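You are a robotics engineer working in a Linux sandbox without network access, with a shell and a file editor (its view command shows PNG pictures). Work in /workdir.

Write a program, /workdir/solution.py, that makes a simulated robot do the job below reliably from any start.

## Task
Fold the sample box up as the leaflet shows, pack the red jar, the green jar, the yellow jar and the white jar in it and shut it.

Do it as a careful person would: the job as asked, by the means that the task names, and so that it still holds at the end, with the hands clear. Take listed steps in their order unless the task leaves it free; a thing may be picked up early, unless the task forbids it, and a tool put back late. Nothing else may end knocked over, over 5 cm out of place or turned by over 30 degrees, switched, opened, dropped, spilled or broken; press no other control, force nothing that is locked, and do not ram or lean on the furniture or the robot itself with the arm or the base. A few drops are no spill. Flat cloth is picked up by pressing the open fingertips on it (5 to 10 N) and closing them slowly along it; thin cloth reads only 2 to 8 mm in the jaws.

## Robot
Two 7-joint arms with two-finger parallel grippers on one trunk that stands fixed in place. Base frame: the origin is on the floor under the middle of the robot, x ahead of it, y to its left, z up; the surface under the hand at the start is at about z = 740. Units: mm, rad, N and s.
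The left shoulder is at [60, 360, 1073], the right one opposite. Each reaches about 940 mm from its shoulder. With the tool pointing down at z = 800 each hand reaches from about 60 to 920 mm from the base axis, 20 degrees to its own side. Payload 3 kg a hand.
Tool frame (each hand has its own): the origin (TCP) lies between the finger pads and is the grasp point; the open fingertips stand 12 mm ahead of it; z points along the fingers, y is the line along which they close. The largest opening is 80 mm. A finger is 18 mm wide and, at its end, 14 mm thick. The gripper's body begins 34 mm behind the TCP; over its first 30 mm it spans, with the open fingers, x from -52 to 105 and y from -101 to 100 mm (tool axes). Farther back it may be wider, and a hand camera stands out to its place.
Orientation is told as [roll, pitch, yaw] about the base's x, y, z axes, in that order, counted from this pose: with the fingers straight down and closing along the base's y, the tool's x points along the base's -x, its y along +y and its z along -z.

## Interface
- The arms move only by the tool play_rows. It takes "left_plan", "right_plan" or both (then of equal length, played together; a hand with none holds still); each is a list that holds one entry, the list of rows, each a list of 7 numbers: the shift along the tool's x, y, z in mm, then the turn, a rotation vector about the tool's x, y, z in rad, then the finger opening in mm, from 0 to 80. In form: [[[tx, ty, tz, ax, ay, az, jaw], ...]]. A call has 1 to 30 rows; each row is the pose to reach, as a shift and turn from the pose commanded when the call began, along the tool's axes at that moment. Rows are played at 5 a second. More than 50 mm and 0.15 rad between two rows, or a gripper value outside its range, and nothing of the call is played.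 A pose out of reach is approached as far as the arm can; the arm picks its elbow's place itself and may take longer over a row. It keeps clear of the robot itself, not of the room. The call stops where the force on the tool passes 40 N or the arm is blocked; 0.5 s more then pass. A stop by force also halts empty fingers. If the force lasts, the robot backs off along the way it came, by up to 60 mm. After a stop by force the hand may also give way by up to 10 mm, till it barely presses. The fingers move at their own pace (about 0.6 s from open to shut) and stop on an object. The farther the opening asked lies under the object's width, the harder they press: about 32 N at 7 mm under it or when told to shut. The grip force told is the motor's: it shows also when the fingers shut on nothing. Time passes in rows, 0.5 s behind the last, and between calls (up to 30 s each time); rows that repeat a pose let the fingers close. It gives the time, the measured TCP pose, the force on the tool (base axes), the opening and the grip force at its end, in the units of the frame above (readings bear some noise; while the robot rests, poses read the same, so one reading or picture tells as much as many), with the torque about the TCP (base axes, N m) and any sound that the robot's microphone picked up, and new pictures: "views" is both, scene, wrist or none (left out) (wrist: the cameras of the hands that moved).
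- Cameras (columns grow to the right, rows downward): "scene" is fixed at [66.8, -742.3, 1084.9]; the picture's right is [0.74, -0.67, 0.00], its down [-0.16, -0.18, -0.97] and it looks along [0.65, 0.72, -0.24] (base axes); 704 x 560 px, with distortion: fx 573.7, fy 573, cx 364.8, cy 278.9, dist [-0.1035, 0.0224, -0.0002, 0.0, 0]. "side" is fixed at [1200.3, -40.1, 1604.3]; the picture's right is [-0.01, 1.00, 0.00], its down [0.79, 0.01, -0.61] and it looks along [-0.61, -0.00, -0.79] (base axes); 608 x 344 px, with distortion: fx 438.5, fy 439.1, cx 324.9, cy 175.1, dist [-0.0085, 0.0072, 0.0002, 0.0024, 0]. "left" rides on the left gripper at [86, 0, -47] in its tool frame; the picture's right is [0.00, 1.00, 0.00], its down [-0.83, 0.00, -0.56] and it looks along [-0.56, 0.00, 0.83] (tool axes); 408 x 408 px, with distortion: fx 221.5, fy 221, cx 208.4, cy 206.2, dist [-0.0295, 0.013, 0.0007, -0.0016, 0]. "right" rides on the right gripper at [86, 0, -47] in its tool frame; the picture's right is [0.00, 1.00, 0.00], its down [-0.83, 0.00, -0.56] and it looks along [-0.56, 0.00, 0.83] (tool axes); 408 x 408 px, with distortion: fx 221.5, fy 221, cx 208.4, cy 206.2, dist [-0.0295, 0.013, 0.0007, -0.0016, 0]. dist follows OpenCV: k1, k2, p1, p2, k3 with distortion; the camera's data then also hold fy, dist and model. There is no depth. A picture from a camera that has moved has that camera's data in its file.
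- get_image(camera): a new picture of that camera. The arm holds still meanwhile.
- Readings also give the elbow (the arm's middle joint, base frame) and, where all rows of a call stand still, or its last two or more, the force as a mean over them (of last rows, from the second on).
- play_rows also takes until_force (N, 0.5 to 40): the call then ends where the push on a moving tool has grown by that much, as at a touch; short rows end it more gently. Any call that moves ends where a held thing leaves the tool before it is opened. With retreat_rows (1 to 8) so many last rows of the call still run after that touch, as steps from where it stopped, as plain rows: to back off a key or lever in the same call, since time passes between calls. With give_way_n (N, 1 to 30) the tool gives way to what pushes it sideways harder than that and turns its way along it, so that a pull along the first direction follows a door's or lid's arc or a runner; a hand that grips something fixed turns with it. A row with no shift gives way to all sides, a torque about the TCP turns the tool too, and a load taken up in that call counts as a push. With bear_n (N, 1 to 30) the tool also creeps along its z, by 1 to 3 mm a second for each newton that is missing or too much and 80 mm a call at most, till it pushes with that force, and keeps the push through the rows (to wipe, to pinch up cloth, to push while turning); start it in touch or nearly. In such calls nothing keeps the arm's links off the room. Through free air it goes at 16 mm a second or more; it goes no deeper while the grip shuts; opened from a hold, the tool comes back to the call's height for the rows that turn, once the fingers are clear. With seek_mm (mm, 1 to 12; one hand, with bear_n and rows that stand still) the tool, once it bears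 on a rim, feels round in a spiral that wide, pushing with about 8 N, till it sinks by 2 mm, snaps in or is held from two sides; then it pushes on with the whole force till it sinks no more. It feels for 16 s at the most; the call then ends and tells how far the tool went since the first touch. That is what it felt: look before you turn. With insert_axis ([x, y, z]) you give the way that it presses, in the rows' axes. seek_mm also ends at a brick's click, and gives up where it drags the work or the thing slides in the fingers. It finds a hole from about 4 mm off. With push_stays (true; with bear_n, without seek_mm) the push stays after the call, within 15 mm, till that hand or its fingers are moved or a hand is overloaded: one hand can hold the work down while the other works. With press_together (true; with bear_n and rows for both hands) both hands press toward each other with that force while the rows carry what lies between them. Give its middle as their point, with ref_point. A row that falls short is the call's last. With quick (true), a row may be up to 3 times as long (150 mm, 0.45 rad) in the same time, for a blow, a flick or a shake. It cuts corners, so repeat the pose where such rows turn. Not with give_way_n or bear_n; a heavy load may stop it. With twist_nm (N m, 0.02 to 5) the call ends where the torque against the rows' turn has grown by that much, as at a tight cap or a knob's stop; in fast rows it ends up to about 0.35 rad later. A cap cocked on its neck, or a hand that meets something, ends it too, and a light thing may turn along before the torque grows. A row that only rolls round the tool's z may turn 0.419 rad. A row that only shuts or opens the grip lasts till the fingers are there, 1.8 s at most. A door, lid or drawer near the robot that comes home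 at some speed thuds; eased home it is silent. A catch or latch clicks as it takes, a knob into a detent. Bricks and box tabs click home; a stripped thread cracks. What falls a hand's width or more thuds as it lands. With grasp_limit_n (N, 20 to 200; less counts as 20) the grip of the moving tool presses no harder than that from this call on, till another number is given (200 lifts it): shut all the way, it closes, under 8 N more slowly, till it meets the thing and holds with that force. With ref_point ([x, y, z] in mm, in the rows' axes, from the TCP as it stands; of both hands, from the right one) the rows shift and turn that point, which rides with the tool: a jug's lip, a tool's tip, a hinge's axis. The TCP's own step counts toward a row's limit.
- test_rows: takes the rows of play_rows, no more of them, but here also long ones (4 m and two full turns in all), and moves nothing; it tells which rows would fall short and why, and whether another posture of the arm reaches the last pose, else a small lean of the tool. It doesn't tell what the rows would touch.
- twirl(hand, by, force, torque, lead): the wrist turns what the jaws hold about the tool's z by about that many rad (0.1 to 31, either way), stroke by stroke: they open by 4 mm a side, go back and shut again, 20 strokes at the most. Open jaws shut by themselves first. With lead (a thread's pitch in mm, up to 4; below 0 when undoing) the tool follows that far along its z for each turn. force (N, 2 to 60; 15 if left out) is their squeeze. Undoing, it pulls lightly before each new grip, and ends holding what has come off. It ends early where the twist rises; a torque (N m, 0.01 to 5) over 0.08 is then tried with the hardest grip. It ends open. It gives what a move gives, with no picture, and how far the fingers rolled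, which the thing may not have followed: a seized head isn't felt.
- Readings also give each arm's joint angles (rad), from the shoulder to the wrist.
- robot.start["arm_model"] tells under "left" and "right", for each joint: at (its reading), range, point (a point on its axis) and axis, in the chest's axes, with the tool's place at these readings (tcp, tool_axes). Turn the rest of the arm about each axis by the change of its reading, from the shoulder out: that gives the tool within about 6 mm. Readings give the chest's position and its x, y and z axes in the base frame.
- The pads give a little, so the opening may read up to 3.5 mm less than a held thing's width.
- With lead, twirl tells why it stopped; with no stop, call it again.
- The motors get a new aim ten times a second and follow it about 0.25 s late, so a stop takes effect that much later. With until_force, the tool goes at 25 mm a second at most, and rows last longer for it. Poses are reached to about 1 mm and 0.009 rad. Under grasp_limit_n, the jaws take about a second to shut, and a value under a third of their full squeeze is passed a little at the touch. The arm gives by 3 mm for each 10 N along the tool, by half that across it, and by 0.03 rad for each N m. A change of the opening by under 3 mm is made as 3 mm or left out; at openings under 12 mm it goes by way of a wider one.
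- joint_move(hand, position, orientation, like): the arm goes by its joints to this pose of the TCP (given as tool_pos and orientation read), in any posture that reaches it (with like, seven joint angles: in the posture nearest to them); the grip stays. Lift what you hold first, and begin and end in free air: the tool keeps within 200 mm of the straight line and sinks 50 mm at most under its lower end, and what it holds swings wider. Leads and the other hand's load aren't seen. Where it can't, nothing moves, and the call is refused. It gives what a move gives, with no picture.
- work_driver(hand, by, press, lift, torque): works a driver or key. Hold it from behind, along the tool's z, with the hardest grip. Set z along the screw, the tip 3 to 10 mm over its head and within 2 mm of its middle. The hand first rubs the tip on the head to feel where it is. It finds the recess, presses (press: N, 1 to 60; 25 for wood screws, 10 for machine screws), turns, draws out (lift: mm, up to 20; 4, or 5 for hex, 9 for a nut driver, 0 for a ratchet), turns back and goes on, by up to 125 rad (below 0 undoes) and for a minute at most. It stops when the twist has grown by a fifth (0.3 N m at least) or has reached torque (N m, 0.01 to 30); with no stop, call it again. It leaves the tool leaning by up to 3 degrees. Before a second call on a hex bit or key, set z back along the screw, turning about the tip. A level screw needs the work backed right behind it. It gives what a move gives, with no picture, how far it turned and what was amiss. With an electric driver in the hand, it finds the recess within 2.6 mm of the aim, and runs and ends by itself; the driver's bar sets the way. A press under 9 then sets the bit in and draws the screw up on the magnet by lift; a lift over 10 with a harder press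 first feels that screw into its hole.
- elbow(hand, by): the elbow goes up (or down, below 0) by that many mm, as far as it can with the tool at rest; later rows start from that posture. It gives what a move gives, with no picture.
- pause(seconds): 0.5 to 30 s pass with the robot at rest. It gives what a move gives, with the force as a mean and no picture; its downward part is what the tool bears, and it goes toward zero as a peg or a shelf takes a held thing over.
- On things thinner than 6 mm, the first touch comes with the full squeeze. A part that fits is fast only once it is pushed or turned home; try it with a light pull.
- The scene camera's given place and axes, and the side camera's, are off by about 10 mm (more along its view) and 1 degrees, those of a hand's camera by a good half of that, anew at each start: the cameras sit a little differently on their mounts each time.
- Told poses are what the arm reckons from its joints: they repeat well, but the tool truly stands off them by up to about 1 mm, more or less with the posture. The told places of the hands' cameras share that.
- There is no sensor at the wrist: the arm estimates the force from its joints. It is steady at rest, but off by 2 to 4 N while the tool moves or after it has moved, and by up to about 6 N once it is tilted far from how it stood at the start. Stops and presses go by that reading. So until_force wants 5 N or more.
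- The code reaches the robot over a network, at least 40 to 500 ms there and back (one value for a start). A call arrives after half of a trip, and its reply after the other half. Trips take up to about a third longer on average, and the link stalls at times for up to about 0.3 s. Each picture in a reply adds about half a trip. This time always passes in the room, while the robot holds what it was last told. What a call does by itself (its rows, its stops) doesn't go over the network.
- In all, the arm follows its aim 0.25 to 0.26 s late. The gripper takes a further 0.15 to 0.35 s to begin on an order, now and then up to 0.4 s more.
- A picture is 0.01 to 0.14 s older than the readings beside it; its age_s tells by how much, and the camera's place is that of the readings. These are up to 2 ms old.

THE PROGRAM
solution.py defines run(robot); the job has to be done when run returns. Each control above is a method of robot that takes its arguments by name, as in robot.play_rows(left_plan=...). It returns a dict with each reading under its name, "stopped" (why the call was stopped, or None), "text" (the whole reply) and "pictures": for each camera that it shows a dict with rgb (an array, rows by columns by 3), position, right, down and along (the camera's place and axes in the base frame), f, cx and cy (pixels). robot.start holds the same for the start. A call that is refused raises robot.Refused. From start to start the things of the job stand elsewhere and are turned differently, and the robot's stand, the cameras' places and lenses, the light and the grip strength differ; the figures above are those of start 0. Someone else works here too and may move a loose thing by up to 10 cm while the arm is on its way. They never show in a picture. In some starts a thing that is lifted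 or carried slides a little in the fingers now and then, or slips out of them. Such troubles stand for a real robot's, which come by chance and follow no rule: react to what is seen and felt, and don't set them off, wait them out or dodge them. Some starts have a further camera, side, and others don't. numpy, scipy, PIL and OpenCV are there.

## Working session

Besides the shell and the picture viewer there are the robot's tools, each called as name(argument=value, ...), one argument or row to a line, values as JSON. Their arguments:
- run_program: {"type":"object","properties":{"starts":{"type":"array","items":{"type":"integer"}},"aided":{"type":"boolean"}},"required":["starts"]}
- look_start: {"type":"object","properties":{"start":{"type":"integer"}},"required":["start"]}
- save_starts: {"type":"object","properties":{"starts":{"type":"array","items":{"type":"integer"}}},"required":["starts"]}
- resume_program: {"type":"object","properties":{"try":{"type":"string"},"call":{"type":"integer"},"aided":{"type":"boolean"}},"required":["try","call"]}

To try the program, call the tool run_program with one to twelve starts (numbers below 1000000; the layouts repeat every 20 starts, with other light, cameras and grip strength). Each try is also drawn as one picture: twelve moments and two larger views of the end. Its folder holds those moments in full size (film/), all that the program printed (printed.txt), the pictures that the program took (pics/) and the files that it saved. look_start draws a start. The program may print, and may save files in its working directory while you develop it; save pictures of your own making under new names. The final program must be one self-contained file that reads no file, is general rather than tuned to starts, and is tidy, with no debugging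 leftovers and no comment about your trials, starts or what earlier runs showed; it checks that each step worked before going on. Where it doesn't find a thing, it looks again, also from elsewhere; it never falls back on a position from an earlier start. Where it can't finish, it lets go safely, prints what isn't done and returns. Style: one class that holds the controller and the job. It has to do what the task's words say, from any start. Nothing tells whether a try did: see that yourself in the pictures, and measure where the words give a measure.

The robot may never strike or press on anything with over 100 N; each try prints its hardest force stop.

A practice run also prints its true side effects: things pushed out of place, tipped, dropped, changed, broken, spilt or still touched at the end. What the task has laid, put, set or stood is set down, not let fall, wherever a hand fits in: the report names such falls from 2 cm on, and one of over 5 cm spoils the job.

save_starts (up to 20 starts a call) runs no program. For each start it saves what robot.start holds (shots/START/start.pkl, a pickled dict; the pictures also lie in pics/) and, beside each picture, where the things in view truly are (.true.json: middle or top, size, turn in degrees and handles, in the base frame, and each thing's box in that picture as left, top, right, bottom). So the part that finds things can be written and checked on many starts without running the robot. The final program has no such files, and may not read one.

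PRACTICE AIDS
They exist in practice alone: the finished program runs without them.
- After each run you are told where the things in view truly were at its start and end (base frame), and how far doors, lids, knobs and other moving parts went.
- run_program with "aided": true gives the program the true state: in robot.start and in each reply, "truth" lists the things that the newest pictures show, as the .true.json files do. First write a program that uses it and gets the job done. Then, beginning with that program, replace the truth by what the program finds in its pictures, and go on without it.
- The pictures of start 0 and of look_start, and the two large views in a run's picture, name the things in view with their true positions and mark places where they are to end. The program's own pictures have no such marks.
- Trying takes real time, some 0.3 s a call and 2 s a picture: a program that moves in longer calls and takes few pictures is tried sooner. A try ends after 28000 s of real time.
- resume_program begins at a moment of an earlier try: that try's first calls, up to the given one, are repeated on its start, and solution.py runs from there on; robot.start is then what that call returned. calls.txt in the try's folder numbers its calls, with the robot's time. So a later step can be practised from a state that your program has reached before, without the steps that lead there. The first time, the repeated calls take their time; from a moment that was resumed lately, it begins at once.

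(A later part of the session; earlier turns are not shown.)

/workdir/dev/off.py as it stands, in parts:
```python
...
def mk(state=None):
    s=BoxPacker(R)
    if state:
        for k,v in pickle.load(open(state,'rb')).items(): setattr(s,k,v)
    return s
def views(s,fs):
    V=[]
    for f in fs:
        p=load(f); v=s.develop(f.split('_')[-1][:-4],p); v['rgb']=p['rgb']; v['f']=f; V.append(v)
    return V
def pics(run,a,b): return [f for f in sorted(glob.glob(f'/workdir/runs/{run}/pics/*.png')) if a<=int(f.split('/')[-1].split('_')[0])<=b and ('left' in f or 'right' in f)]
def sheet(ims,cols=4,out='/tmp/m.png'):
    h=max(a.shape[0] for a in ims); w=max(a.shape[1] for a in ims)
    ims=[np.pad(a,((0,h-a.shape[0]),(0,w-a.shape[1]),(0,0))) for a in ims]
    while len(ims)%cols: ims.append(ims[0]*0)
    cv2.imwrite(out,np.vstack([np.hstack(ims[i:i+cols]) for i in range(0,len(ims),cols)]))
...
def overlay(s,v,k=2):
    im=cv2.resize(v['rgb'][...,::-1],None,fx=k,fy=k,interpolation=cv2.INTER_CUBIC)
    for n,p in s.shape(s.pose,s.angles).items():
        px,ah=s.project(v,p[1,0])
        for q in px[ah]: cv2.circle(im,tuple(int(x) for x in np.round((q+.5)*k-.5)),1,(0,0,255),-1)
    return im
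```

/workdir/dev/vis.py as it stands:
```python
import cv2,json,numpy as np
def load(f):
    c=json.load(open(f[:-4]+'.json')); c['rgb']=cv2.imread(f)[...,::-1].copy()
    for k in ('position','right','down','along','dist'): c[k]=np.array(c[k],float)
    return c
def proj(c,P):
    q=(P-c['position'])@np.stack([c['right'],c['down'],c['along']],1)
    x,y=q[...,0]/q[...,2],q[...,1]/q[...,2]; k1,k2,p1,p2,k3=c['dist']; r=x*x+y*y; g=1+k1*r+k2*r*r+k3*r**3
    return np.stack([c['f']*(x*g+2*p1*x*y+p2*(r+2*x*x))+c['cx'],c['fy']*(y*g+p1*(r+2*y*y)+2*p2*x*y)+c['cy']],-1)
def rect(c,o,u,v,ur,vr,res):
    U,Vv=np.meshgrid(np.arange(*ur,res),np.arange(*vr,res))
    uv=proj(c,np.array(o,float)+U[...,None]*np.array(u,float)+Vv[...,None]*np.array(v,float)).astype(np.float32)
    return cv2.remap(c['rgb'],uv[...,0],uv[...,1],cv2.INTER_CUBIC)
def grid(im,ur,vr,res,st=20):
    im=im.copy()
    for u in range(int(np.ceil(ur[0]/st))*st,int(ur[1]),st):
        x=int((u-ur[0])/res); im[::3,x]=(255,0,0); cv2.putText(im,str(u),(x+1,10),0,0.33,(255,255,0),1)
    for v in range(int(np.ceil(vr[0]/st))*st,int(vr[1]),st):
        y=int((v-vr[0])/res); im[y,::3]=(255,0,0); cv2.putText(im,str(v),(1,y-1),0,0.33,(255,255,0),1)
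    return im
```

View /workdir/runs/056_start42/film.png

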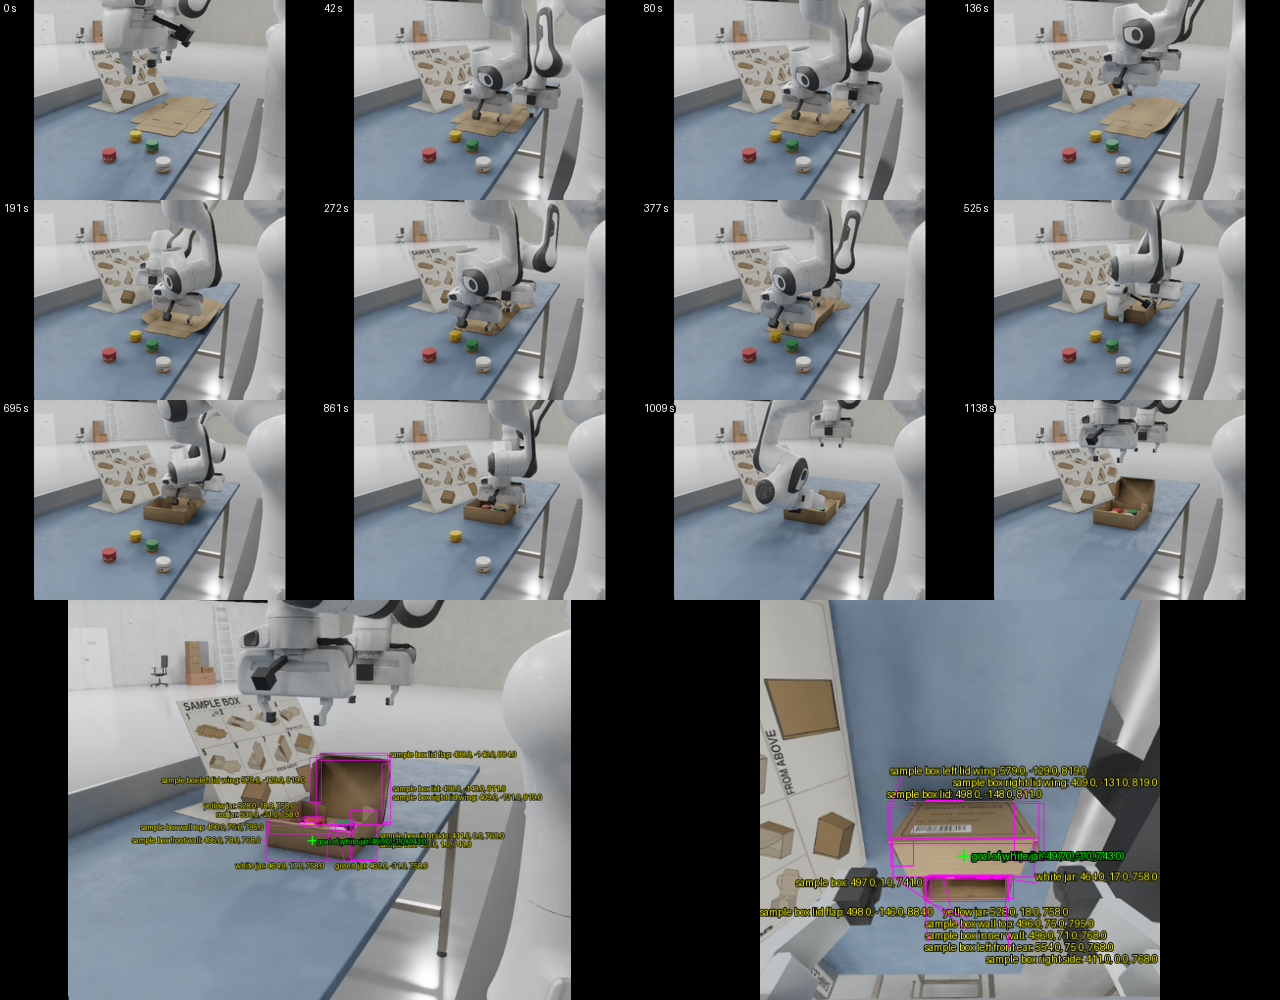

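```bash
cd /workdir && sed -n 488,535p runs/056_start42/trace.txt | cut -c1-240
```

```text
489 991.0 play_rows play<rise<perch<look L(31.9,-22.2,152.4)F(1,1,-0)w47q1.9 R(0.1,245.1,152.3)F(-1,2,-1)w80q-0.0  
490 992.9 play_rows play<rise<perch<look L(32.1,-22.4,291.8)F(-0,1,0)w47q1.5 R(-0.1,244.7,293.0)F(-1,1,-1)w80q-0.0  
491 996.3 joint_move take_posture<perch<look<look<check_packed L(0.8,-150.2,292.6)F(-0,3,1)w47q0.0 R(0.1,244.6,292.7)F(-1,2,-1)w80q-0.0  
492 998.1 play_rows play<perch<look<look L(0.4,-129.4,152.0)F(-0,1,1)w80q0.1 R(0.5,245.2,152.3)F(1,1,-1)w80q-0.0  
493 None get_image photos<perch<look<look<check_packed   
494 None get_image photos<perch<look<look<check_packed   
495 1001.0 play_rows play<check_packed<succeeds L(0.1,10.2,202.1)F(-0,1,1)w80q0.1 R(0.4,245.3,152.4)F(1,2,-1)w80q-0.0  
496 None get_image photos<check_packed<succeeds<achieve   
497 1003.7 play_rows play<rise<shut<a L(0.0,10.2,281.4)F(-1,1,1)w80q0.2 R(0.7,245.1,282.2)F(-1,3,-2)w80q-0.0  
498 1006.7 joint_move take_posture<shut<a<succeeds<achieve L(0.0,-161.8,274.3)F(-4,6,2)w80q-0.1 R(0.6,244.9,281.9)F(-1,2,-1)w80q-0.0  
499 1009.2 play_rows play<hold<shut L(-0.1,-78.0,93.4)F(-3,4,1)w69q0.1 R(0.6,245.0,282.0)F(-0,1,-1)w80q-0.0  
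500 None get_image photos<check_unmoved<hold<shut<a   
501 1010.7 play_rows play<hold<shut L(0.1,-77.9,72.5)F(-4,5,3)w69q0.1 R(0.8,245.0,282.0)F(-0,1,-1)w80q-0.0  
502 1013.8 play_rows play<hold<shut L(0.0,-77.4,67.8)F(-4,6,4)w69q0.1 R(0.6,245.0,282.0)F(-0,1,-1)w80q-0.0 stopped in row 12 (left hand): the force on the tool changed by as much as was asked; the  
503 1015.4 play_rows play<hold<shut L(0.1,-77.6,67.6)F(-5,8,6)w69q0.1 R(0.6,245.1,282.0)F(-0,1,-1)w80q-0.0  
504 1017.2 play_rows play<press<hold L(0.0,-77.6,67.4)F(-4,7,12)w69q0.1 R(0.8,245.1,282.0)F(-0,1,-1)w80q-0.0  
505 1020.4 play_rows play<crease_back_wall<shut L(-0.1,-77.6,67.3)F(-4,7,11)w69q0.1 R(1.0,314.5,118.1)F(1,2,-1)w40q-0.1  
506 1022.2 play_rows play<crease_back_wall<shut L(-0.1,-77.6,67.3)F(-1,5,13)w69q0.1 R(0.7,284.1,33.6)F(-0,1,-1)w40q0.0  
507 1024.2 play_rows play<grip<crease_back_wall L(-0.1,-77.5,67.3)F(-2,5,13)w69q0.1 R(1.0,283.9,33.8)F(-0,-1,0)w3q0.0  
508 1028.2 play_rows play<crease_back_wall<shut L(-1.0,-79.3,66.1)F(-5,3,11)w69q0.1 R(1.5,109.3,205.7)F(-0,4,-0)w3q-0.2  
509 1034.0 pause wait<crease_back_wall<shut<a<succeeds L(-1.0,-79.1,65.6)F(-4,3,12)w69q0.1 R(1.8,109.0,206.1)F(-1,4,-0)w3q-0.2  
510 1036.8 play_rows play<crease_back_wall<shut L(-0.8,-76.1,65.6)F(-4,7,14)w69q0.1 R(0.7,230.7,144.2)F(1,0,1)w3q-0.4  
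511 1038.9 play_rows play<grip<crease_back_wall L(-0.7,-75.8,65.5)F(-4,8,13)w69q0.1 R(0.9,230.8,144.2)F(1,1,1)w50q-0.4  
512 1040.0 play_rows play<crease_back_wall<shut L(-0.7,-76.0,65.5)F(-5,8,12)w69q0.1 R(1.0,218.3,192.1)F(-1,3,-0)w50q-0.3  
513 1041.4 play_rows play<crease_back_wall<shut L(-0.7,-76.0,65.5)F(-3,6,14)w69q0.1 R(1.1,298.5,193.0)F(-1,1,-1)w0q-0.4  
514 1044.4 play_rows play<raise_lid<shut L(-0.7,-76.1,65.5)F(-4,8,13)w69q0.1 R(0.7,260.0,64.1)F(1,3,-2)w0q-0.6  
515 1048.5 play_rows play<raise_lid<shut L(-0.7,-76.6,65.4)F(-3,6,14)w69q0.1 R(1.9,118.8,142.1)F(0,6,-3)w80q-0.5  
516 1050.5 play_rows play<raise_lid<shut L(-0.1,-77.7,59.1)F(-1,4,12)w69q0.1 R(1.0,67.0,100.6)F(1,7,6)w80q-0.5  
517 1052.9 play_rows play<raise_lid<shut L(-1.3,-81.1,58.4)F(-5,0,11)w69q0.1 R(-1.2,61.8,84.4)F(0,19,13)w80q-0.5  
518 1055.3 play_rows play<settle<shut L(0.2,-123.6,73.9)F(-5,5,1)w69q0.1 R(0.3,54.0,82.3)F(-3,3,9)w80q-0.4  
519 1056.4 play_rows play<tuck_flap<<genexpr> L(0.2,-123.4,74.0)F(-5,5,1)w69q0.1 R(0.3,48.0,80.9)F(-2,-1,13)w80q-0.4  
520 1058.6 play_rows play<tuck_flap<<genexpr> L(-0.3,-89.9,107.3)F(-4,3,0)w69q0.1 R(0.4,47.3,80.6)F(-2,-2,14)w80q-0.4  
521 1061.2 play_rows play<tuck_flap<<genexpr> L(-0.1,-71.2,91.3)F(-5,3,1)w69q0.1 R(0.4,47.3,80.6)F(-2,-1,14)w80q-0.4  
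522 1063.8 play_rows play<tuck_flap<<genexpr><shut L(0.2,-70.4,83.7)F(1,16,37)w69q0.1 R(0.3,43.0,79.2)F(-1,-5,19)w80q-0.5  
523 1067.1 play_rows play<tuck_flap<<genexpr> L(-0.2,-137.8,101.4)F(-3,7,1)w69q0.1 R(0.6,44.5,73.2)F(-2,1,6)w80q-0.5  
524 1069.3 play_rows play<tuck_flap<<genexpr> L(0.1,-137.6,101.3)F(-3,7,1)w69q0.1 R(1.1,39.0,69.7)F(0,-1,13)w80q-0.6  
525 1070.5 play_rows play<shut<a L(0.1,-137.6,101.3)F(-3,7,1)w69q0.1 R(0.9,36.9,69.6)F(0,-3,18)w80q-0.6  
526 1076.2 pause wait<shut<a<succeeds<achieve L(0.1,-137.6,101.3)F(-3,7,1)w69q0.1 R(0.7,38.0,68.1)F(-1,-2,13)w80q-0.6  
527 1080.4 play_rows play<shut<a L(-0.1,-137.5,101.1)F(-3,7,1)w69q0.1 R(1.6,51.4,121.6)F(-1,3,-3)w80q-0.8  
528 1082.5 play_rows play<rise<perch<look L(-0.2,-137.1,254.9)F(-5,5,1)w69q0.1 R(2.0,50.8,262.3)F(-1,2,-2)w80q-0.9  
529 1083.7 play_rows play<rise<perch<look L(-0.6,-137.8,283.9)F(-5,4,1)w69q0.1 R(1.6,50.8,291.1)F(0,3,-2)w80q-0.9  
530 1087.0 joint_move take_posture<perch<look<look<succeeds L(0.1,-149.4,292.1)F(1,1,1)w69q0.1 R(1.8,50.8,291.1)F(-0,2,-2)w80q-0.9  
531 1090.4 play_rows play<perch<look<look L(0.2,-130.1,262.2)F(-2,0,1)w79q0.1 R(0.0,245.3,261.5)F(-0,-0,-1)w80q-1.1  
532 1092.0 elbow perch<look<look<succeeds<achieve L(0.2,-130.0,262.3)F(0,1,1)w79q0.1 R(-0.2,245.1,261.6)F(-0,1,-0)w80q-0.7  
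533 None get_image photos<perch<look<look<succeeds   
534 None get_image photos<perch<look<look<succeeds   
535 1096.0 play_rows play<slide<slide<make_room L(1.4,-70.1,148.0)F(0,1,-2)w0q0.1 R(-1.0,171.9,103.3)F(-1,3,-1)w0q-0.6 stopped in row 6 (right hand): the force on the tool passed its limit at 40 N (the reading 
536 1097.9 play_rows play<let_go<let_go L(1.7,-76.5,204.2)F(-1,2,-2)w0q0.1 R(-0.5,170.8,104.8)F(-1,1,-1)w0q-0.6  
```

```bash
cd /workdir && sed -n 27,39p runs/056_start39/trace.txt | cut -c1-260; echo; sed -n 26,36p runs/056_start41/trace.txt | cut -c1-260; sed -n 54,66p runs/056_start41/trace.txt | cut -c1-260; echo; sed -n 14,34p runs/056_start42/trace.txt | cut -c1-260
```

```text
27 None get_image photos<check_unmoved<hold<start_side<a   
28 44.0 play_rows play<hold<start_side L(-0.2,-53.7,20.3)F(0,3,1)w80q0.4 R(4.1,252.9,152.4)F(-2,1,0)w80q-0.2  
29 46.9 play_rows play<hold<start_side L(-0.4,-53.8,17.3)F(-2,2,2)w80q0.4 R(4.2,252.9,152.4)F(-1,1,0)w80q-0.2 stopped in row 11 (left hand): the force on the tool changed by as much as was asked; the  
30 48.5 play_rows play<hold<start_side L(-0.4,-53.7,17.0)F(-1,1,5)w80q0.4 R(4.2,252.8,152.5)F(-1,1,0)w80q-0.2  
31 50.2 play_rows play<press<hold L(-0.7,-53.2,16.4)F(4,-3,21)w80q0.4 R(4.5,252.7,152.7)F(-1,1,0)w80q-0.2  
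32 52.3 play_rows play<start_side<a L(-1.1,-52.9,16.3)F(4,-4,23)w80q0.4 R(149.7,112.2,112.5)F(-1,1,2)w0q-0.0  
33 53.8 play_rows play<crease<start_side L(-1.2,-52.8,16.4)F(3,-2,21)w80q0.4 R(149.8,56.7,97.7)F(-1,3,0)w0q0.0  
34 55.1 play_rows play<settle<find_edge L(-1.2,-52.8,16.4)F(3,-2,22)w80q0.4 R(161.8,48.5,34.2)F(-1,1,1)w0q0.2  
35 56.9 play_rows play<settle<find_edge L(-1.2,-52.8,16.4)F(3,-2,22)w80q0.4 R(161.9,48.3,16.3)F(-2,1,-1)w0q0.2  
36 58.4 play_rows play<find_edge<lift_edge L(-1.2,-52.9,16.3)F(3,-2,22)w80q0.4 R(161.4,48.8,15.4)F(1,1,0)w0q0.2  
37 60.3 play_rows play<touch<find_edge L(-1.6,-52.7,16.6)F(0,0,4)w80q0.4 R(161.5,49.9,15.1)F(-1,0,-1)w0q0.6 stopped in row 1 (right hand): the arm was blocked; the commanded pose is now the measured 
38 61.1 play_rows play<let_go<let_go L(-1.6,-52.7,16.6)F(-1,1,2)w80q0.4 R(161.4,50.1,15.1)F(-1,1,-0)w0q0.6 stopped in row 1 (left hand): the arm was blocked (hand on something outside); the command 
39 63.1 play_rows play<let_go<let_go L(-1.5,-52.6,16.7)F(-1,0,2)w80q0.4 R(161.1,59.3,68.6)F(-1,1,-1)w0q0.4  

26 34.2 play_rows play<hold<start_side L(-0.1,-54.7,41.8)F(2,0,0)w80q0.3 R(-2.8,244.0,151.8)F(-1,0,1)w80q-0.1  
27 None get_image photos<check_unmoved<hold<start_side<a   
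28 35.3 play_rows play<hold<start_side L(-0.7,-54.5,19.5)F(1,0,-1)w80q0.3 R(-2.7,243.9,151.8)F(-1,0,1)w80q-0.1  
29 37.6 play_rows play<hold<start_side L(-0.8,-54.8,17.3)F(1,0,1)w80q0.3 R(-2.7,243.9,151.8)F(-1,0,1)w80q-0.1 stopped in row 9 (left hand): the force on the tool changed by as much as was asked; the c 
30 38.9 play_rows play<hold<start_side L(-0.8,-54.1,17.2)F(2,-2,4)w80q0.3 R(-2.7,243.9,151.8)F(-1,0,1)w80q-0.1  
31 40.5 play_rows play<press<hold L(-1.1,-53.7,16.9)F(6,-5,22)w80q0.3 R(-2.4,243.8,152.1)F(-1,0,1)w80q-0.1  
32 43.0 play_rows play<start_side<a L(-1.1,-53.7,16.9)F(5,-5,22)w80q0.3 R(149.7,112.7,111.5)F(1,-2,1)w0q0.1  
33 44.0 play_rows play<crease<start_side L(-1.2,-53.6,16.9)F(5,-4,21)w80q0.3 R(150.6,56.6,95.4)F(-1,0,1)w0q0.1  
34 46.0 play_rows play<settle<find_edge L(-1.5,-54.0,17.1)F(1,-1,2)w80q0.3 R(161.5,48.8,33.4)F(-1,1,2)w0q0.7 stopped in row 3 (right hand): the arm was blocked; the commanded pose is now the measured 
35 46.7 play_rows play<let_go<let_go L(-1.2,-53.8,17.3)F(1,-0,0)w80q0.3 R(161.3,48.2,33.6)F(-1,-1,-0)w0q0.7 stopped in row 1 (left hand): the arm was blocked (hand on something outside); the command 
36 48.5 play_rows play<let_go<let_go L(-1.4,-53.9,17.3)F(2,1,1)w80q0.3 R(161.4,58.1,87.6)F(-0,-1,-1)w0q0.6  
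54 None get_image photos<check_unmoved<hold<start_side<a   
55 70.4 play_rows play<hold<start_side L(-0.0,-53.6,21.2)F(4,0,0)w80q0.3 R(-3.4,245.0,152.5)F(0,-1,-0)w80q0.5  
56 73.2 play_rows play<hold<start_side L(-0.0,-53.9,17.3)F(2,-1,0)w80q0.3 R(-3.5,245.0,152.4)F(0,-1,-0)w80q0.5 stopped in row 11 (left hand): the force on the tool changed by as much as was asked; the  
57 74.6 play_rows play<hold<start_side L(-0.0,-53.9,17.2)F(3,-2,4)w80q0.3 R(-3.4,245.0,152.5)F(0,-1,-0)w80q0.5  
58 76.1 play_rows play<press<hold L(-0.7,-53.3,16.5)F(7,-7,22)w80q0.3 R(-3.1,244.9,152.8)F(0,-1,-0)w80q0.5  
59 78.6 play_rows play<start_side<a L(-1.0,-53.0,16.5)F(6,-6,22)w80q0.3 R(149.8,114.0,111.9)F(-0,-1,1)w0q0.6  
60 79.6 play_rows play<crease<start_side L(-1.1,-53.0,16.5)F(6,-5,21)w80q0.3 R(150.1,58.8,95.9)F(0,0,3)w0q0.6  
61 80.8 play_rows play<settle<find_edge L(-1.2,-52.8,16.5)F(6,-4,21)w80q0.3 R(161.9,50.6,34.1)F(1,-0,1)w0q0.7  
62 82.3 play_rows play<settle<find_edge L(-1.3,-52.7,16.9)F(7,-5,21)w80q0.3 R(162.0,48.5,15.8)F(1,-1,-0)w0q0.8  
63 83.5 play_rows play<find_edge<lift_edge L(-1.3,-52.7,16.9)F(6,-5,21)w80q0.3 R(162.4,48.3,14.7)F(0,-0,2)w0q0.8  
64 85.1 play_rows play<touch<find_edge L(-2.6,-53.2,16.7)F(5,-6,21)w80q0.3 R(159.5,48.5,15.5)F(0,-0,1)w0q0.8 stopped in row 5 (left hand): the arm was blocked (forearm on the other arm); the commande 
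65 85.9 play_rows play<let_go<let_go L(-2.9,-53.3,17.1)F(2,-0,1)w80q0.3 R(159.3,48.6,15.2)F(-0,-1,1)w0q0.8 stopped in row 2 (left hand): the arm was blocked (hand on something outside); the command 
66 87.7 play_rows play<let_go<let_go L(-2.6,-53.2,17.1)F(3,0,1)w80q0.3 R(159.7,57.9,69.9)F(0,-1,-1)w0q0.7  

14 None get_image photos<check_unmoved<hold<start_side<a   
15 21.6 play_rows play<hold<start_side L(0.5,-53.7,19.5)F(-0,0,2)w80q0.3 R(1.7,243.2,152.3)F(0,0,-1)w80q-0.3  
16 24.2 play_rows play<hold<start_side L(0.4,-54.0,17.2)F(-0,0,2)w80q0.3 R(1.7,243.2,152.3)F(0,0,-1)w80q-0.3 stopped in row 9 (left hand): the force on the tool changed by as much as was asked; the c 
17 25.8 play_rows play<hold<start_side L(0.3,-54.0,17.0)F(1,-0,7)w80q0.3 R(1.8,243.1,152.3)F(-0,0,-1)w80q-0.3  
18 27.5 play_rows play<press<hold L(0.2,-53.9,16.7)F(5,-3,21)w80q0.3 R(2.0,243.1,152.5)F(0,0,-1)w80q-0.3  
19 29.6 play_rows play<start_side<a L(0.1,-53.8,16.7)F(5,-3,23)w80q0.3 R(150.4,112.4,112.7)F(-0,1,-1)w0q-0.3  
20 31.5 play_rows play<crease<start_side L(0.0,-53.8,16.7)F(6,-4,24)w80q0.3 R(149.8,58.0,97.5)F(-0,2,-2)w0q-0.2  
21 34.1 play_rows play<settle<find_edge L(-0.2,-53.8,16.7)F(3,-1,22)w80q0.3 R(161.6,49.6,34.8)F(0,-0,-2)w0q0.8  
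22 36.6 play_rows play<settle<find_edge L(-0.3,-53.8,16.7)F(2,-1,22)w80q0.3 R(161.9,47.2,14.8)F(-0,1,-2)w0q0.8  
23 38.4 play_rows play<find_edge<lift_edge L(-0.3,-53.7,16.7)F(2,-2,21)w80q0.3 R(162.7,49.1,16.1)F(-0,0,-2)w0q0.8  
24 41.5 play_rows play<touch<find_edge L(-0.5,-53.7,16.7)F(2,-1,21)w80q0.3 R(152.2,49.8,15.8)F(-0,1,-1)w0q0.8 stopped in row 12 (right hand): the force on the tool changed by as much as was asked; the 
25 43.1 play_rows play<touch<find_edge L(-0.7,-53.7,16.7)F(2,-1,21)w80q0.3 R(151.7,49.8,15.8)F(-0,1,-2)w0q0.8 stopped in row 4 (right hand): the force on the tool changed by as much as was asked; the  
26 44.6 play_rows play<lift_edge<crease L(-1.5,-53.4,16.8)F(1,-2,23)w80q0.3 R(150.2,49.8,15.6)F(7,3,-0)w0q0.7  
27 51.0 play_rows play<lift_edge<crease L(-3.0,-53.6,16.8)F(-2,0,21)w80q0.3 R(135.2,49.1,44.5)F(0,1,-2)w0q0.6  
28 52.3 play_rows play<lift_edge<crease L(-3.0,-53.6,16.8)F(-2,-0,21)w80q0.3 R(156.6,49.3,49.0)F(-2,0,-2)w0q0.7  
29 53.5 play_rows play<bend<crease L(0.2,-53.9,16.8)F(-2,0,21)w80q0.3 R(160.0,49.0,89.0)F(-1,1,-3)w0q0.5  
30 54.6 play_rows play<bend<crease L(0.2,-53.9,16.8)F(-1,0,22)w80q0.3 R(160.3,48.8,35.9)F(-1,1,-1)w0q0.7  
31 56.0 play_rows play<bend<crease L(0.2,-53.9,16.8)F(-1,0,22)w80q0.3 R(159.8,48.9,16.3)F(1,0,1)w0q0.8  
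32 57.9 play_rows play<touch<bend L(0.3,-53.9,16.8)F(-2,0,21)w80q0.3 R(155.2,49.2,16.6)F(1,1,-2)w0q0.8 stopped in row 6 (left hand): the arm was blocked (hand on something outside); the command 
33 58.9 play_rows play<let_go<let_go L(0.4,-54.0,17.2)F(1,-0,3)w80q0.3 R(155.0,49.2,16.5)F(1,1,-2)w0q0.8 stopped in row 2 (left hand): the arm was blocked (hand on something outside); the command 
34 60.9 play_rows play<let_go<let_go L(0.3,-53.9,17.2)F(-1,1,2)w80q0.3 R(155.3,58.5,70.5)F(-0,0,-3)w0q0.5  
```

```bash
cd /workdir && sed -n 160,182p runs/056_start42/trace.txt | cut -c1-240; ls runs/056_start42/pics | tr '\n' ' '; cat dev/off.py; cat dev/x
```

```text
160 293.4 play_rows play<hold<fold_ears L(-0.5,-158.9,19.9)F(1,1,2)w80q0.4 R(5.4,245.1,151.5)F(-1,-0,-1)w80q0.3  
161 295.8 play_rows play<hold<fold_ears L(-0.5,-158.9,16.8)F(1,1,1)w80q0.4 R(5.3,245.0,151.4)F(-1,-0,-1)w80q0.3 stopped in row 8 (left hand): the force on the tool changed by as much as was asked; the c 
162 297.3 play_rows play<hold<fold_ears L(-0.6,-158.9,16.7)F(1,1,3)w80q0.4 R(5.4,245.1,151.4)F(-1,-0,-1)w80q0.3  
163 299.1 play_rows play<press<hold L(-0.6,-158.9,16.3)F(6,-2,22)w80q0.4 R(5.7,245.0,151.6)F(-1,-0,-1)w80q0.3  
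164 302.3 play_rows play<fold_ears<a L(-0.7,-158.9,16.3)F(6,-1,21)w80q0.4 R(-115.1,105.9,95.2)F(1,1,-1)w0q0.3  
165 304.3 play_rows play<fold_ears<a L(-0.7,-158.9,16.3)F(6,-2,23)w80q0.4 R(-116.1,105.6,21.1)F(-0,1,-1)w0q0.2  
166 309.1 play_rows play<fold_ears<a L(-0.9,-158.4,16.3)F(5,-0,21)w80q0.4 R(-53.1,51.4,32.9)F(1,3,-2)w0q0.4  
167 315.8 pause wait<fold_ears<a<succeeds<achieve L(-0.9,-158.4,16.3)F(5,-0,21)w80q0.4 R(-53.7,51.2,33.4)F(1,2,-2)w0q0.4  
168 318.0 play_rows play<fold_ears<a L(-1.0,-158.4,16.3)F(5,-0,22)w80q0.4 R(-57.5,103.6,27.9)F(-1,1,-3)w0q0.4  
169 319.3 play_rows play<fold_ears<a L(-1.0,-158.4,16.3)F(5,-1,21)w80q0.4 R(-57.0,104.1,98.2)F(-1,1,-3)w0q0.4  
170 321.3 play_rows play<fold_ears<a L(-1.0,-158.4,16.3)F(4,-1,21)w80q0.4 R(118.6,107.7,95.2)F(-1,1,-2)w0q0.9  
171 323.3 play_rows play<fold_ears<a L(-1.3,-158.5,16.6)F(5,1,21)w80q0.4 R(118.2,107.4,20.8)F(-1,1,-1)w0q0.2  
172 325.0 play_rows play<fold_ears<a L(-1.7,-158.2,16.6)F(3,-0,21)w80q0.4 R(92.5,116.6,23.0)F(4,2,-2)w0q0.2  
173 331.8 pause wait<fold_ears<a<succeeds<achieve L(-1.7,-158.2,16.7)F(3,-0,21)w80q0.4 R(92.3,116.6,23.2)F(4,3,-2)w0q0.2  
174 333.7 play_rows play<fold_ears<a L(-4.9,-161.8,17.1)F(-1,2,0)w80q0.4 R(66.7,75.8,29.9)F(-1,1,-2)w0q0.5 stopped in row 6 (left hand): the force on the tool passed its limit at 40 N (the readings 
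175 335.5 play_rows play<press L(-4.4,-162.0,16.4)F(4,-1,24)w80q0.4 R(67.6,75.9,29.9)F(-0,1,-2)w0q0.5  
176 337.6 play_rows play<fold_ears<a L(-4.5,-162.0,16.4)F(4,-0,22)w80q0.4 R(59.9,104.5,28.2)F(-0,1,-2)w0q0.4  
177 339.0 play_rows play<fold_ears<a L(-4.5,-162.0,16.4)F(3,-1,21)w80q0.4 R(59.9,104.7,99.2)F(-0,0,-2)w0q1.0  
178 341.0 play_rows play<rise<perch<look L(-5.0,-163.0,143.4)F(-2,2,1)w80q0.8 R(59.6,103.6,151.8)F(-1,1,-1)w0q1.8  
179 343.0 play_rows play<rise<perch<look L(-5.1,-162.5,292.0)F(-2,-0,-1)w80q0.8 R(59.9,103.5,292.3)F(1,0,-2)w0q2.3  
180 347.8 joint_move take_posture<perch<look<look<succeeds L(-5.1,-162.8,291.7)F(-1,0,0)w80q0.8 R(-0.1,245.2,291.4)F(-2,-1,-2)w0q0.0  
181 349.5 play_rows play<perch<look<look L(0.4,-129.4,152.0)F(-1,1,2)w80q0.8 R(0.0,244.9,151.5)F(-1,2,-1)w80q0.0  
182 351.0 elbow perch<look<look<succeeds<achieve L(0.4,-129.4,152.0)F(-1,1,1)w80q0.5 R(0.2,245.0,151.7)F(-1,1,-1)w80q0.0  
000_left.json 000_left.png 000_right.json 000_right.png 000_scene.json 000_scene.png 000_side.json 000_side.png 002_left.json 002_left.png 003_right.json 003_right.png 006_left.json 006_left.png 007_right.json 007_right.png 009_left.json 009_left.png 010_right.json 010_right.png 013_left.json 013_left.png 014_right.json 014_right.png 016_left.json 016_left.png 046_left.json 046_left.png 047_right.json 047_right.png 050_left.json 050_left.png 083_left.json 083_left.png 084_right.json 084_right.png 087_left.json 087_left.png 088_right.json 088_right.png 098_left.json 098_left.png 099_right.json 099_right.png 101_left.json 101_left.png 134_left.json 134_left.png 135_right.json 135_right.png 137_left.json 137_left.png 155_left.json 155_left.png 156_right.json 156_right.png 158_left.json 158_left.png 159_right.json 159_right.png 168_left.json 168_left.png 169_right.json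 169_right.png 171_left.json 171_left.png 189_left.json 189_left.png 190_right.json 190_right.png 192_left.json 192_left.png 219_left.json 219_left.png 220_right.json 220_right.png 224_left.json 224_left.png 225_right.json 225_right.png 228_left.json 228_left.png 229_right.json 229_right.png 231_left.json 231_left.png 232_right.json 232_right.png 241_left.json 241_left.png 242_right.json 242_right.png 244_right.json 244_right.png 267_left.json 267_left.png 268_right.json 268_right.png 271_right.json 271_right.png 315_left.json 315_left.png 316_right.json 316_right.png 318_left.json 318_left.png 319_right.json 319_right.png 329_left.json 329_left.png 330_right.json 330_right.png 332_left.json 332_left.png 361_left.json 361_left.png 362_right.json 362_right.png 364_left.json 364_left.png 365_right.json 365_right.png 374_left.json 374_left.png 375_right.json 375_right.png 377_left.json 377_left.png 405_left.json 405_left.png 406_right.json 406_right.png 408_left.json 408_left.png 440_left.json 440_left.png 441_right.json 441_right.png 443_left.json 443_left.png 445_left.json 445_left.png 462_left.json 462_left.png 463_right.json 463_right.png 465_left.json 465_left.png 467_left.json 467_left.png 469_left.json 469_left.png 484_left.json 484_left.png 485_right.json 485_right.png 487_left.json 487_left.png 489_left.json 489_left.png 491_left.json 491_left.png 501_left.json 501_left.png 502_right.json 502_right.png 504_left.json 504_left.png 506_left.json 506_left.png 509_left.json 509_left.png 511_left.json 511_left.png 525_left.json 525_left.png 526_right.json 526_right.png 528_left.json 528_left.png 530_left.json 530_left.png 533_left.json 533_left.png 548_left.json 548_left.png 549_right.json 549_right.png 551_left.json 551_left.png 556_left.json 556_left.png 590_left.json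 590_left.png 591_right.json 591_right.png 598_left.json 598_left.png 599_right.json 599_right.png 605_left.json 605_left.png 606_right.json 606_right.png 613_left.json 613_left.png 614_right.json 614_right.png 620_left.json 620_left.png 621_right.json 621_right.png import sys,glob,json,time,pickle; sys.path.insert(0,'/workdir/dev')
import numpy as np, cv2
from vis import load
np.set_printoptions(precision=2,suppress=True,linewidth=200)
exec(''.join(open('/workdir/src/'+f).read() for f in ('a_head.py','b_arm.py','c_eye.py','d_job.py')))
class R:
    start=pickle.load(open('/workdir/shots/0/start.pkl','rb')); Refused=Exception
def mk(state=None):
    s=BoxPacker(R)
    if state:
        for k,v in pickle.load(open(state,'rb')).items(): setattr(s,k,v)
    return s
def views(s,fs):
    V=[]
    for f in fs:
        p=load(f); v=s.develop(f.split('_')[-1][:-4],p); v['rgb']=p['rgb']; v['f']=f; V.append(v)
    return V
def pics(run,a,b): return [f for f in sorted(glob.glob(f'/workdir/runs/{run}/pics/*.png')) if a<=int(f.split('/')[-1].split('_')[0])<=b and ('left' in f or 'right' in f)]
def sheet(ims,cols=4,out='/tmp/m.png'):
    h=max(a.shape[0] for a in ims); w=max(a.shape[1] for a in ims)
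    ims=[np.pad(a,((0,h-a.shape[0]),(0,w-a.shape[1]),(0,0))) for a in ims]
    while len(ims)%cols: ims.append(ims[0]*0)
    cv2.imwrite(out,np.vstack([np.hstack(ims[i:i+cols]) for i in range(0,len(ims),cols)]))
def masks(v):
    im=v['rgb'][...,::-1].copy(); im[v['table']]=(255,80,0); im[v['card']]=(0,140,255); return im
def overlay(s,v,k=2):
    im=cv2.resize(v['rgb'][...,::-1],None,fx=k,fy=k,interpolation=cv2.INTER_CUBIC)
    for n,p in s.shape(s.pose,s.angles).items():
        px,ah=s.project(v,p[1,0])
        for q in px[ah]: cv2.circle(im,tuple(int(x) for x in np.round((q+.5)*k-.5)),1,(0,0,255),-1)
    return im
#!/bin/bash
# x state.pkl < experiment body (function body using s)
cd /workdir; dev/mk 0 0 $1
{ cat <<'F'
def tr(s,tag,*names,cam='scene'):
    s.robot.get_image(camera=cam); r=s.reading
    s.log(tag,*[f"{ab(n)}={s.T.get('sample box '+n,{}).get('now')}" for n in names],*[f"{h[0].upper()}{fm(s.to_box(s.measured(h)[0]))}F{fm(np.array(r[h+'_wrist_force'])@turn(Z,s.pose[2]),0)}w{r[h+'_gripper_width']:.1f}" for h in HANDS])
def experiment(s):
F
sed 's/^/    /'; echo "Dev.run=experiment"; } >> solution.py
python3 -c "import ast;ast.parse(open('solution.py').read())"
```

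```bash
cd /workdir && python3 - <<'E'
import sys; sys.path.insert(0,'dev')
from off import *
import glob
print(sorted(glob.glob('runs/056_start42/state_*'))[:12])
s=mk('runs/056_start42/state_184.pkl')
V=views(s,pics('056_start42',189,190))
s2=mk('runs/056_start42/state_494.pkl')
W=views(s2,pics('056_start42',548,549))
sheet([overlay(s,v) for v in V]+[overlay(s2,v) for v in W],2)
print(s.angles)
E
grep -n "" runs/056_start42/calls.txt | sed -n 170,176p | cut -c1-600
```

```text
['runs/056_start42/state_012.pkl', 'runs/056_start42/state_038.pkl', 'runs/056_start42/state_067.pkl', 'runs/056_start42/state_079.pkl', 'runs/056_start42/state_109.pkl', 'runs/056_start42/state_127.pkl', 'runs/056_start42/state_139.pkl', 'runs/056_start42/state_157.pkl', 'runs/056_start42/state_192.pkl', 'runs/056_start42/state_204.pkl', 'runs/056_start42/state_227.pkl', 'runs/056_start42/state_272.pkl']
170:170 321.3 s play_rows
171:171 323.3 s play_rows
172:172 325.0 s play_rows
173:173 331.8 s pause
174:174 333.7 s play_rows
175:175 335.5 s play_rows
176:176 337.6 s play_rowsTraceback (most recent call last):
  File "<stdin>", line 5, in <module>
  File "/workdir/dev/off.py", line 11, in mk
    for k,v in pickle.load(open(state,'rb')).items(): setattr(s,k,v)
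                           ~~~~^^^^^^^^^^^^
FileNotFoundError: [Errno 2] No such file or directory: 'runs/056_start42/state_184.pkl'
```

View /tmp/m.png

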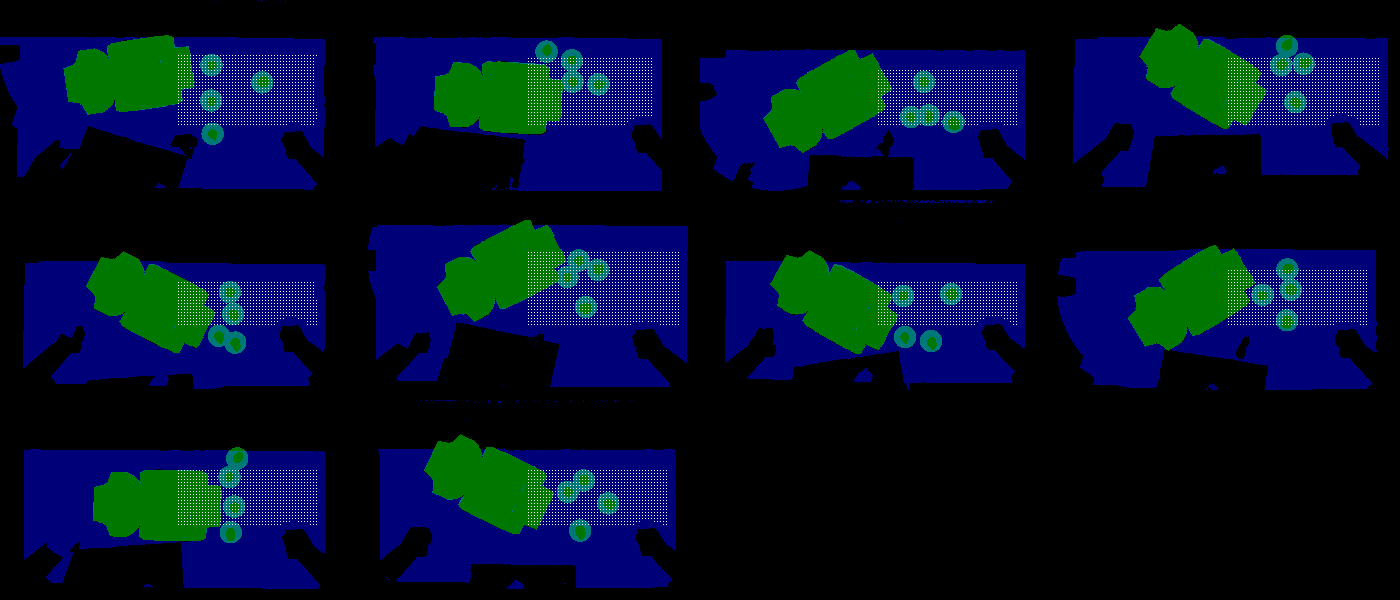

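```bash
cd /workdir && python3 - <<'E'
import sys; sys.path.insert(0,'dev')
from off import *
import glob
st=sorted(glob.glob('runs/056_start42/state_*')); print([x[-7:-4] for x in st])
s=mk('runs/056_start42/state_192.pkl')
V=views(s,pics('056_start42',189,190))+views(s,pics('056_start42',219,229))
s2=mk('runs/056_start42/state_494.pkl')
W=views(s2,pics('056_start42',548,549))
print([v['f'][-14:] for v in V])
sheet([v['rgb'][...,::-1] for v in V+W],4)
print(s.angles)
E
sed -n 183,193p runs/056_start42/trace.txt | cut -c1-200
```

```text
['012', '038', '067', '079', '109', '127', '139', '157', '192', '204', '227', '272', '285', '315', '328', '357', '390', '411', '432', '449', '472', '494', '534', '542', '549', '556', '563']
['s/189_left.png', '/190_right.png', 's/219_left.png', '/220_right.png', 's/224_left.png', '/225_right.png', 's/228_left.png', '/229_right.png']
{'base': 0.0, 'front': 0.0, 'top': 0.0, 'inner': 0.0, 'back': 0.0, 'lid': 0.0, 'flap': 0.0, 'near side': np.float64(78.32225119771029), 'near front ear': 0.0, 'near back ear': np.float64(87.23601600667317), 'near wing': 0.0, 'near tab': 0.0, 'far side': np.float64(73.71936380232685), 'far front ear': 0.0, 'far back ear': np.float64(83.32220364692809), 'far wing': 0.0, 'far tab': 0.0}
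183 None get_image photos<perch<look<look<succeeds   
184 None get_image photos<perch<look<look<succeeds   
185 354.1 play_rows play<rise<look_down<find_box L(0.5,-129.8,211.4)F(-1,0,-1)w80q0.6 R(-0.2,245.2,211.2)F(-1,1,-2)w80q0.0  
186 357.4 play_rows play<look_down<find_box<look L(-126.9,-322.6,332.2)F(-0,1,1)w80q0.3 R(-108.0,138.3,332.9)F(1,1,-1)w80q0.1  
187 None get_image photos<look_down<find_box<look<look   
188 None get_image photos<look_down<find_box<look<look   
189 364.3 play_rows play<perch<look<look L(0.5,-129.2,152.0)F(0,-1,3)w80q0.5 R(-0.2,245.5,152.0)F(-0,0,0)w80q0.1  
190 365.3 elbow perch<look<look<succeeds<achieve L(0.3,-129.6,152.0)F(0,-1,2)w80q0.5 R(-0.3,245.3,152.0)F(-0,0,0)w80q0.1  
191 None get_image photos<perch<look<look<succeeds   
192 None get_image photos<perch<look<look<succeeds   
193 369.6 play_rows play<slide<slide<make_room L(0.4,-157.2,76.4)F(-2,2,-1)w0q0.5 R(-0.4,152.0,75.3)F(-0,1,-1)w0q0.2  
```

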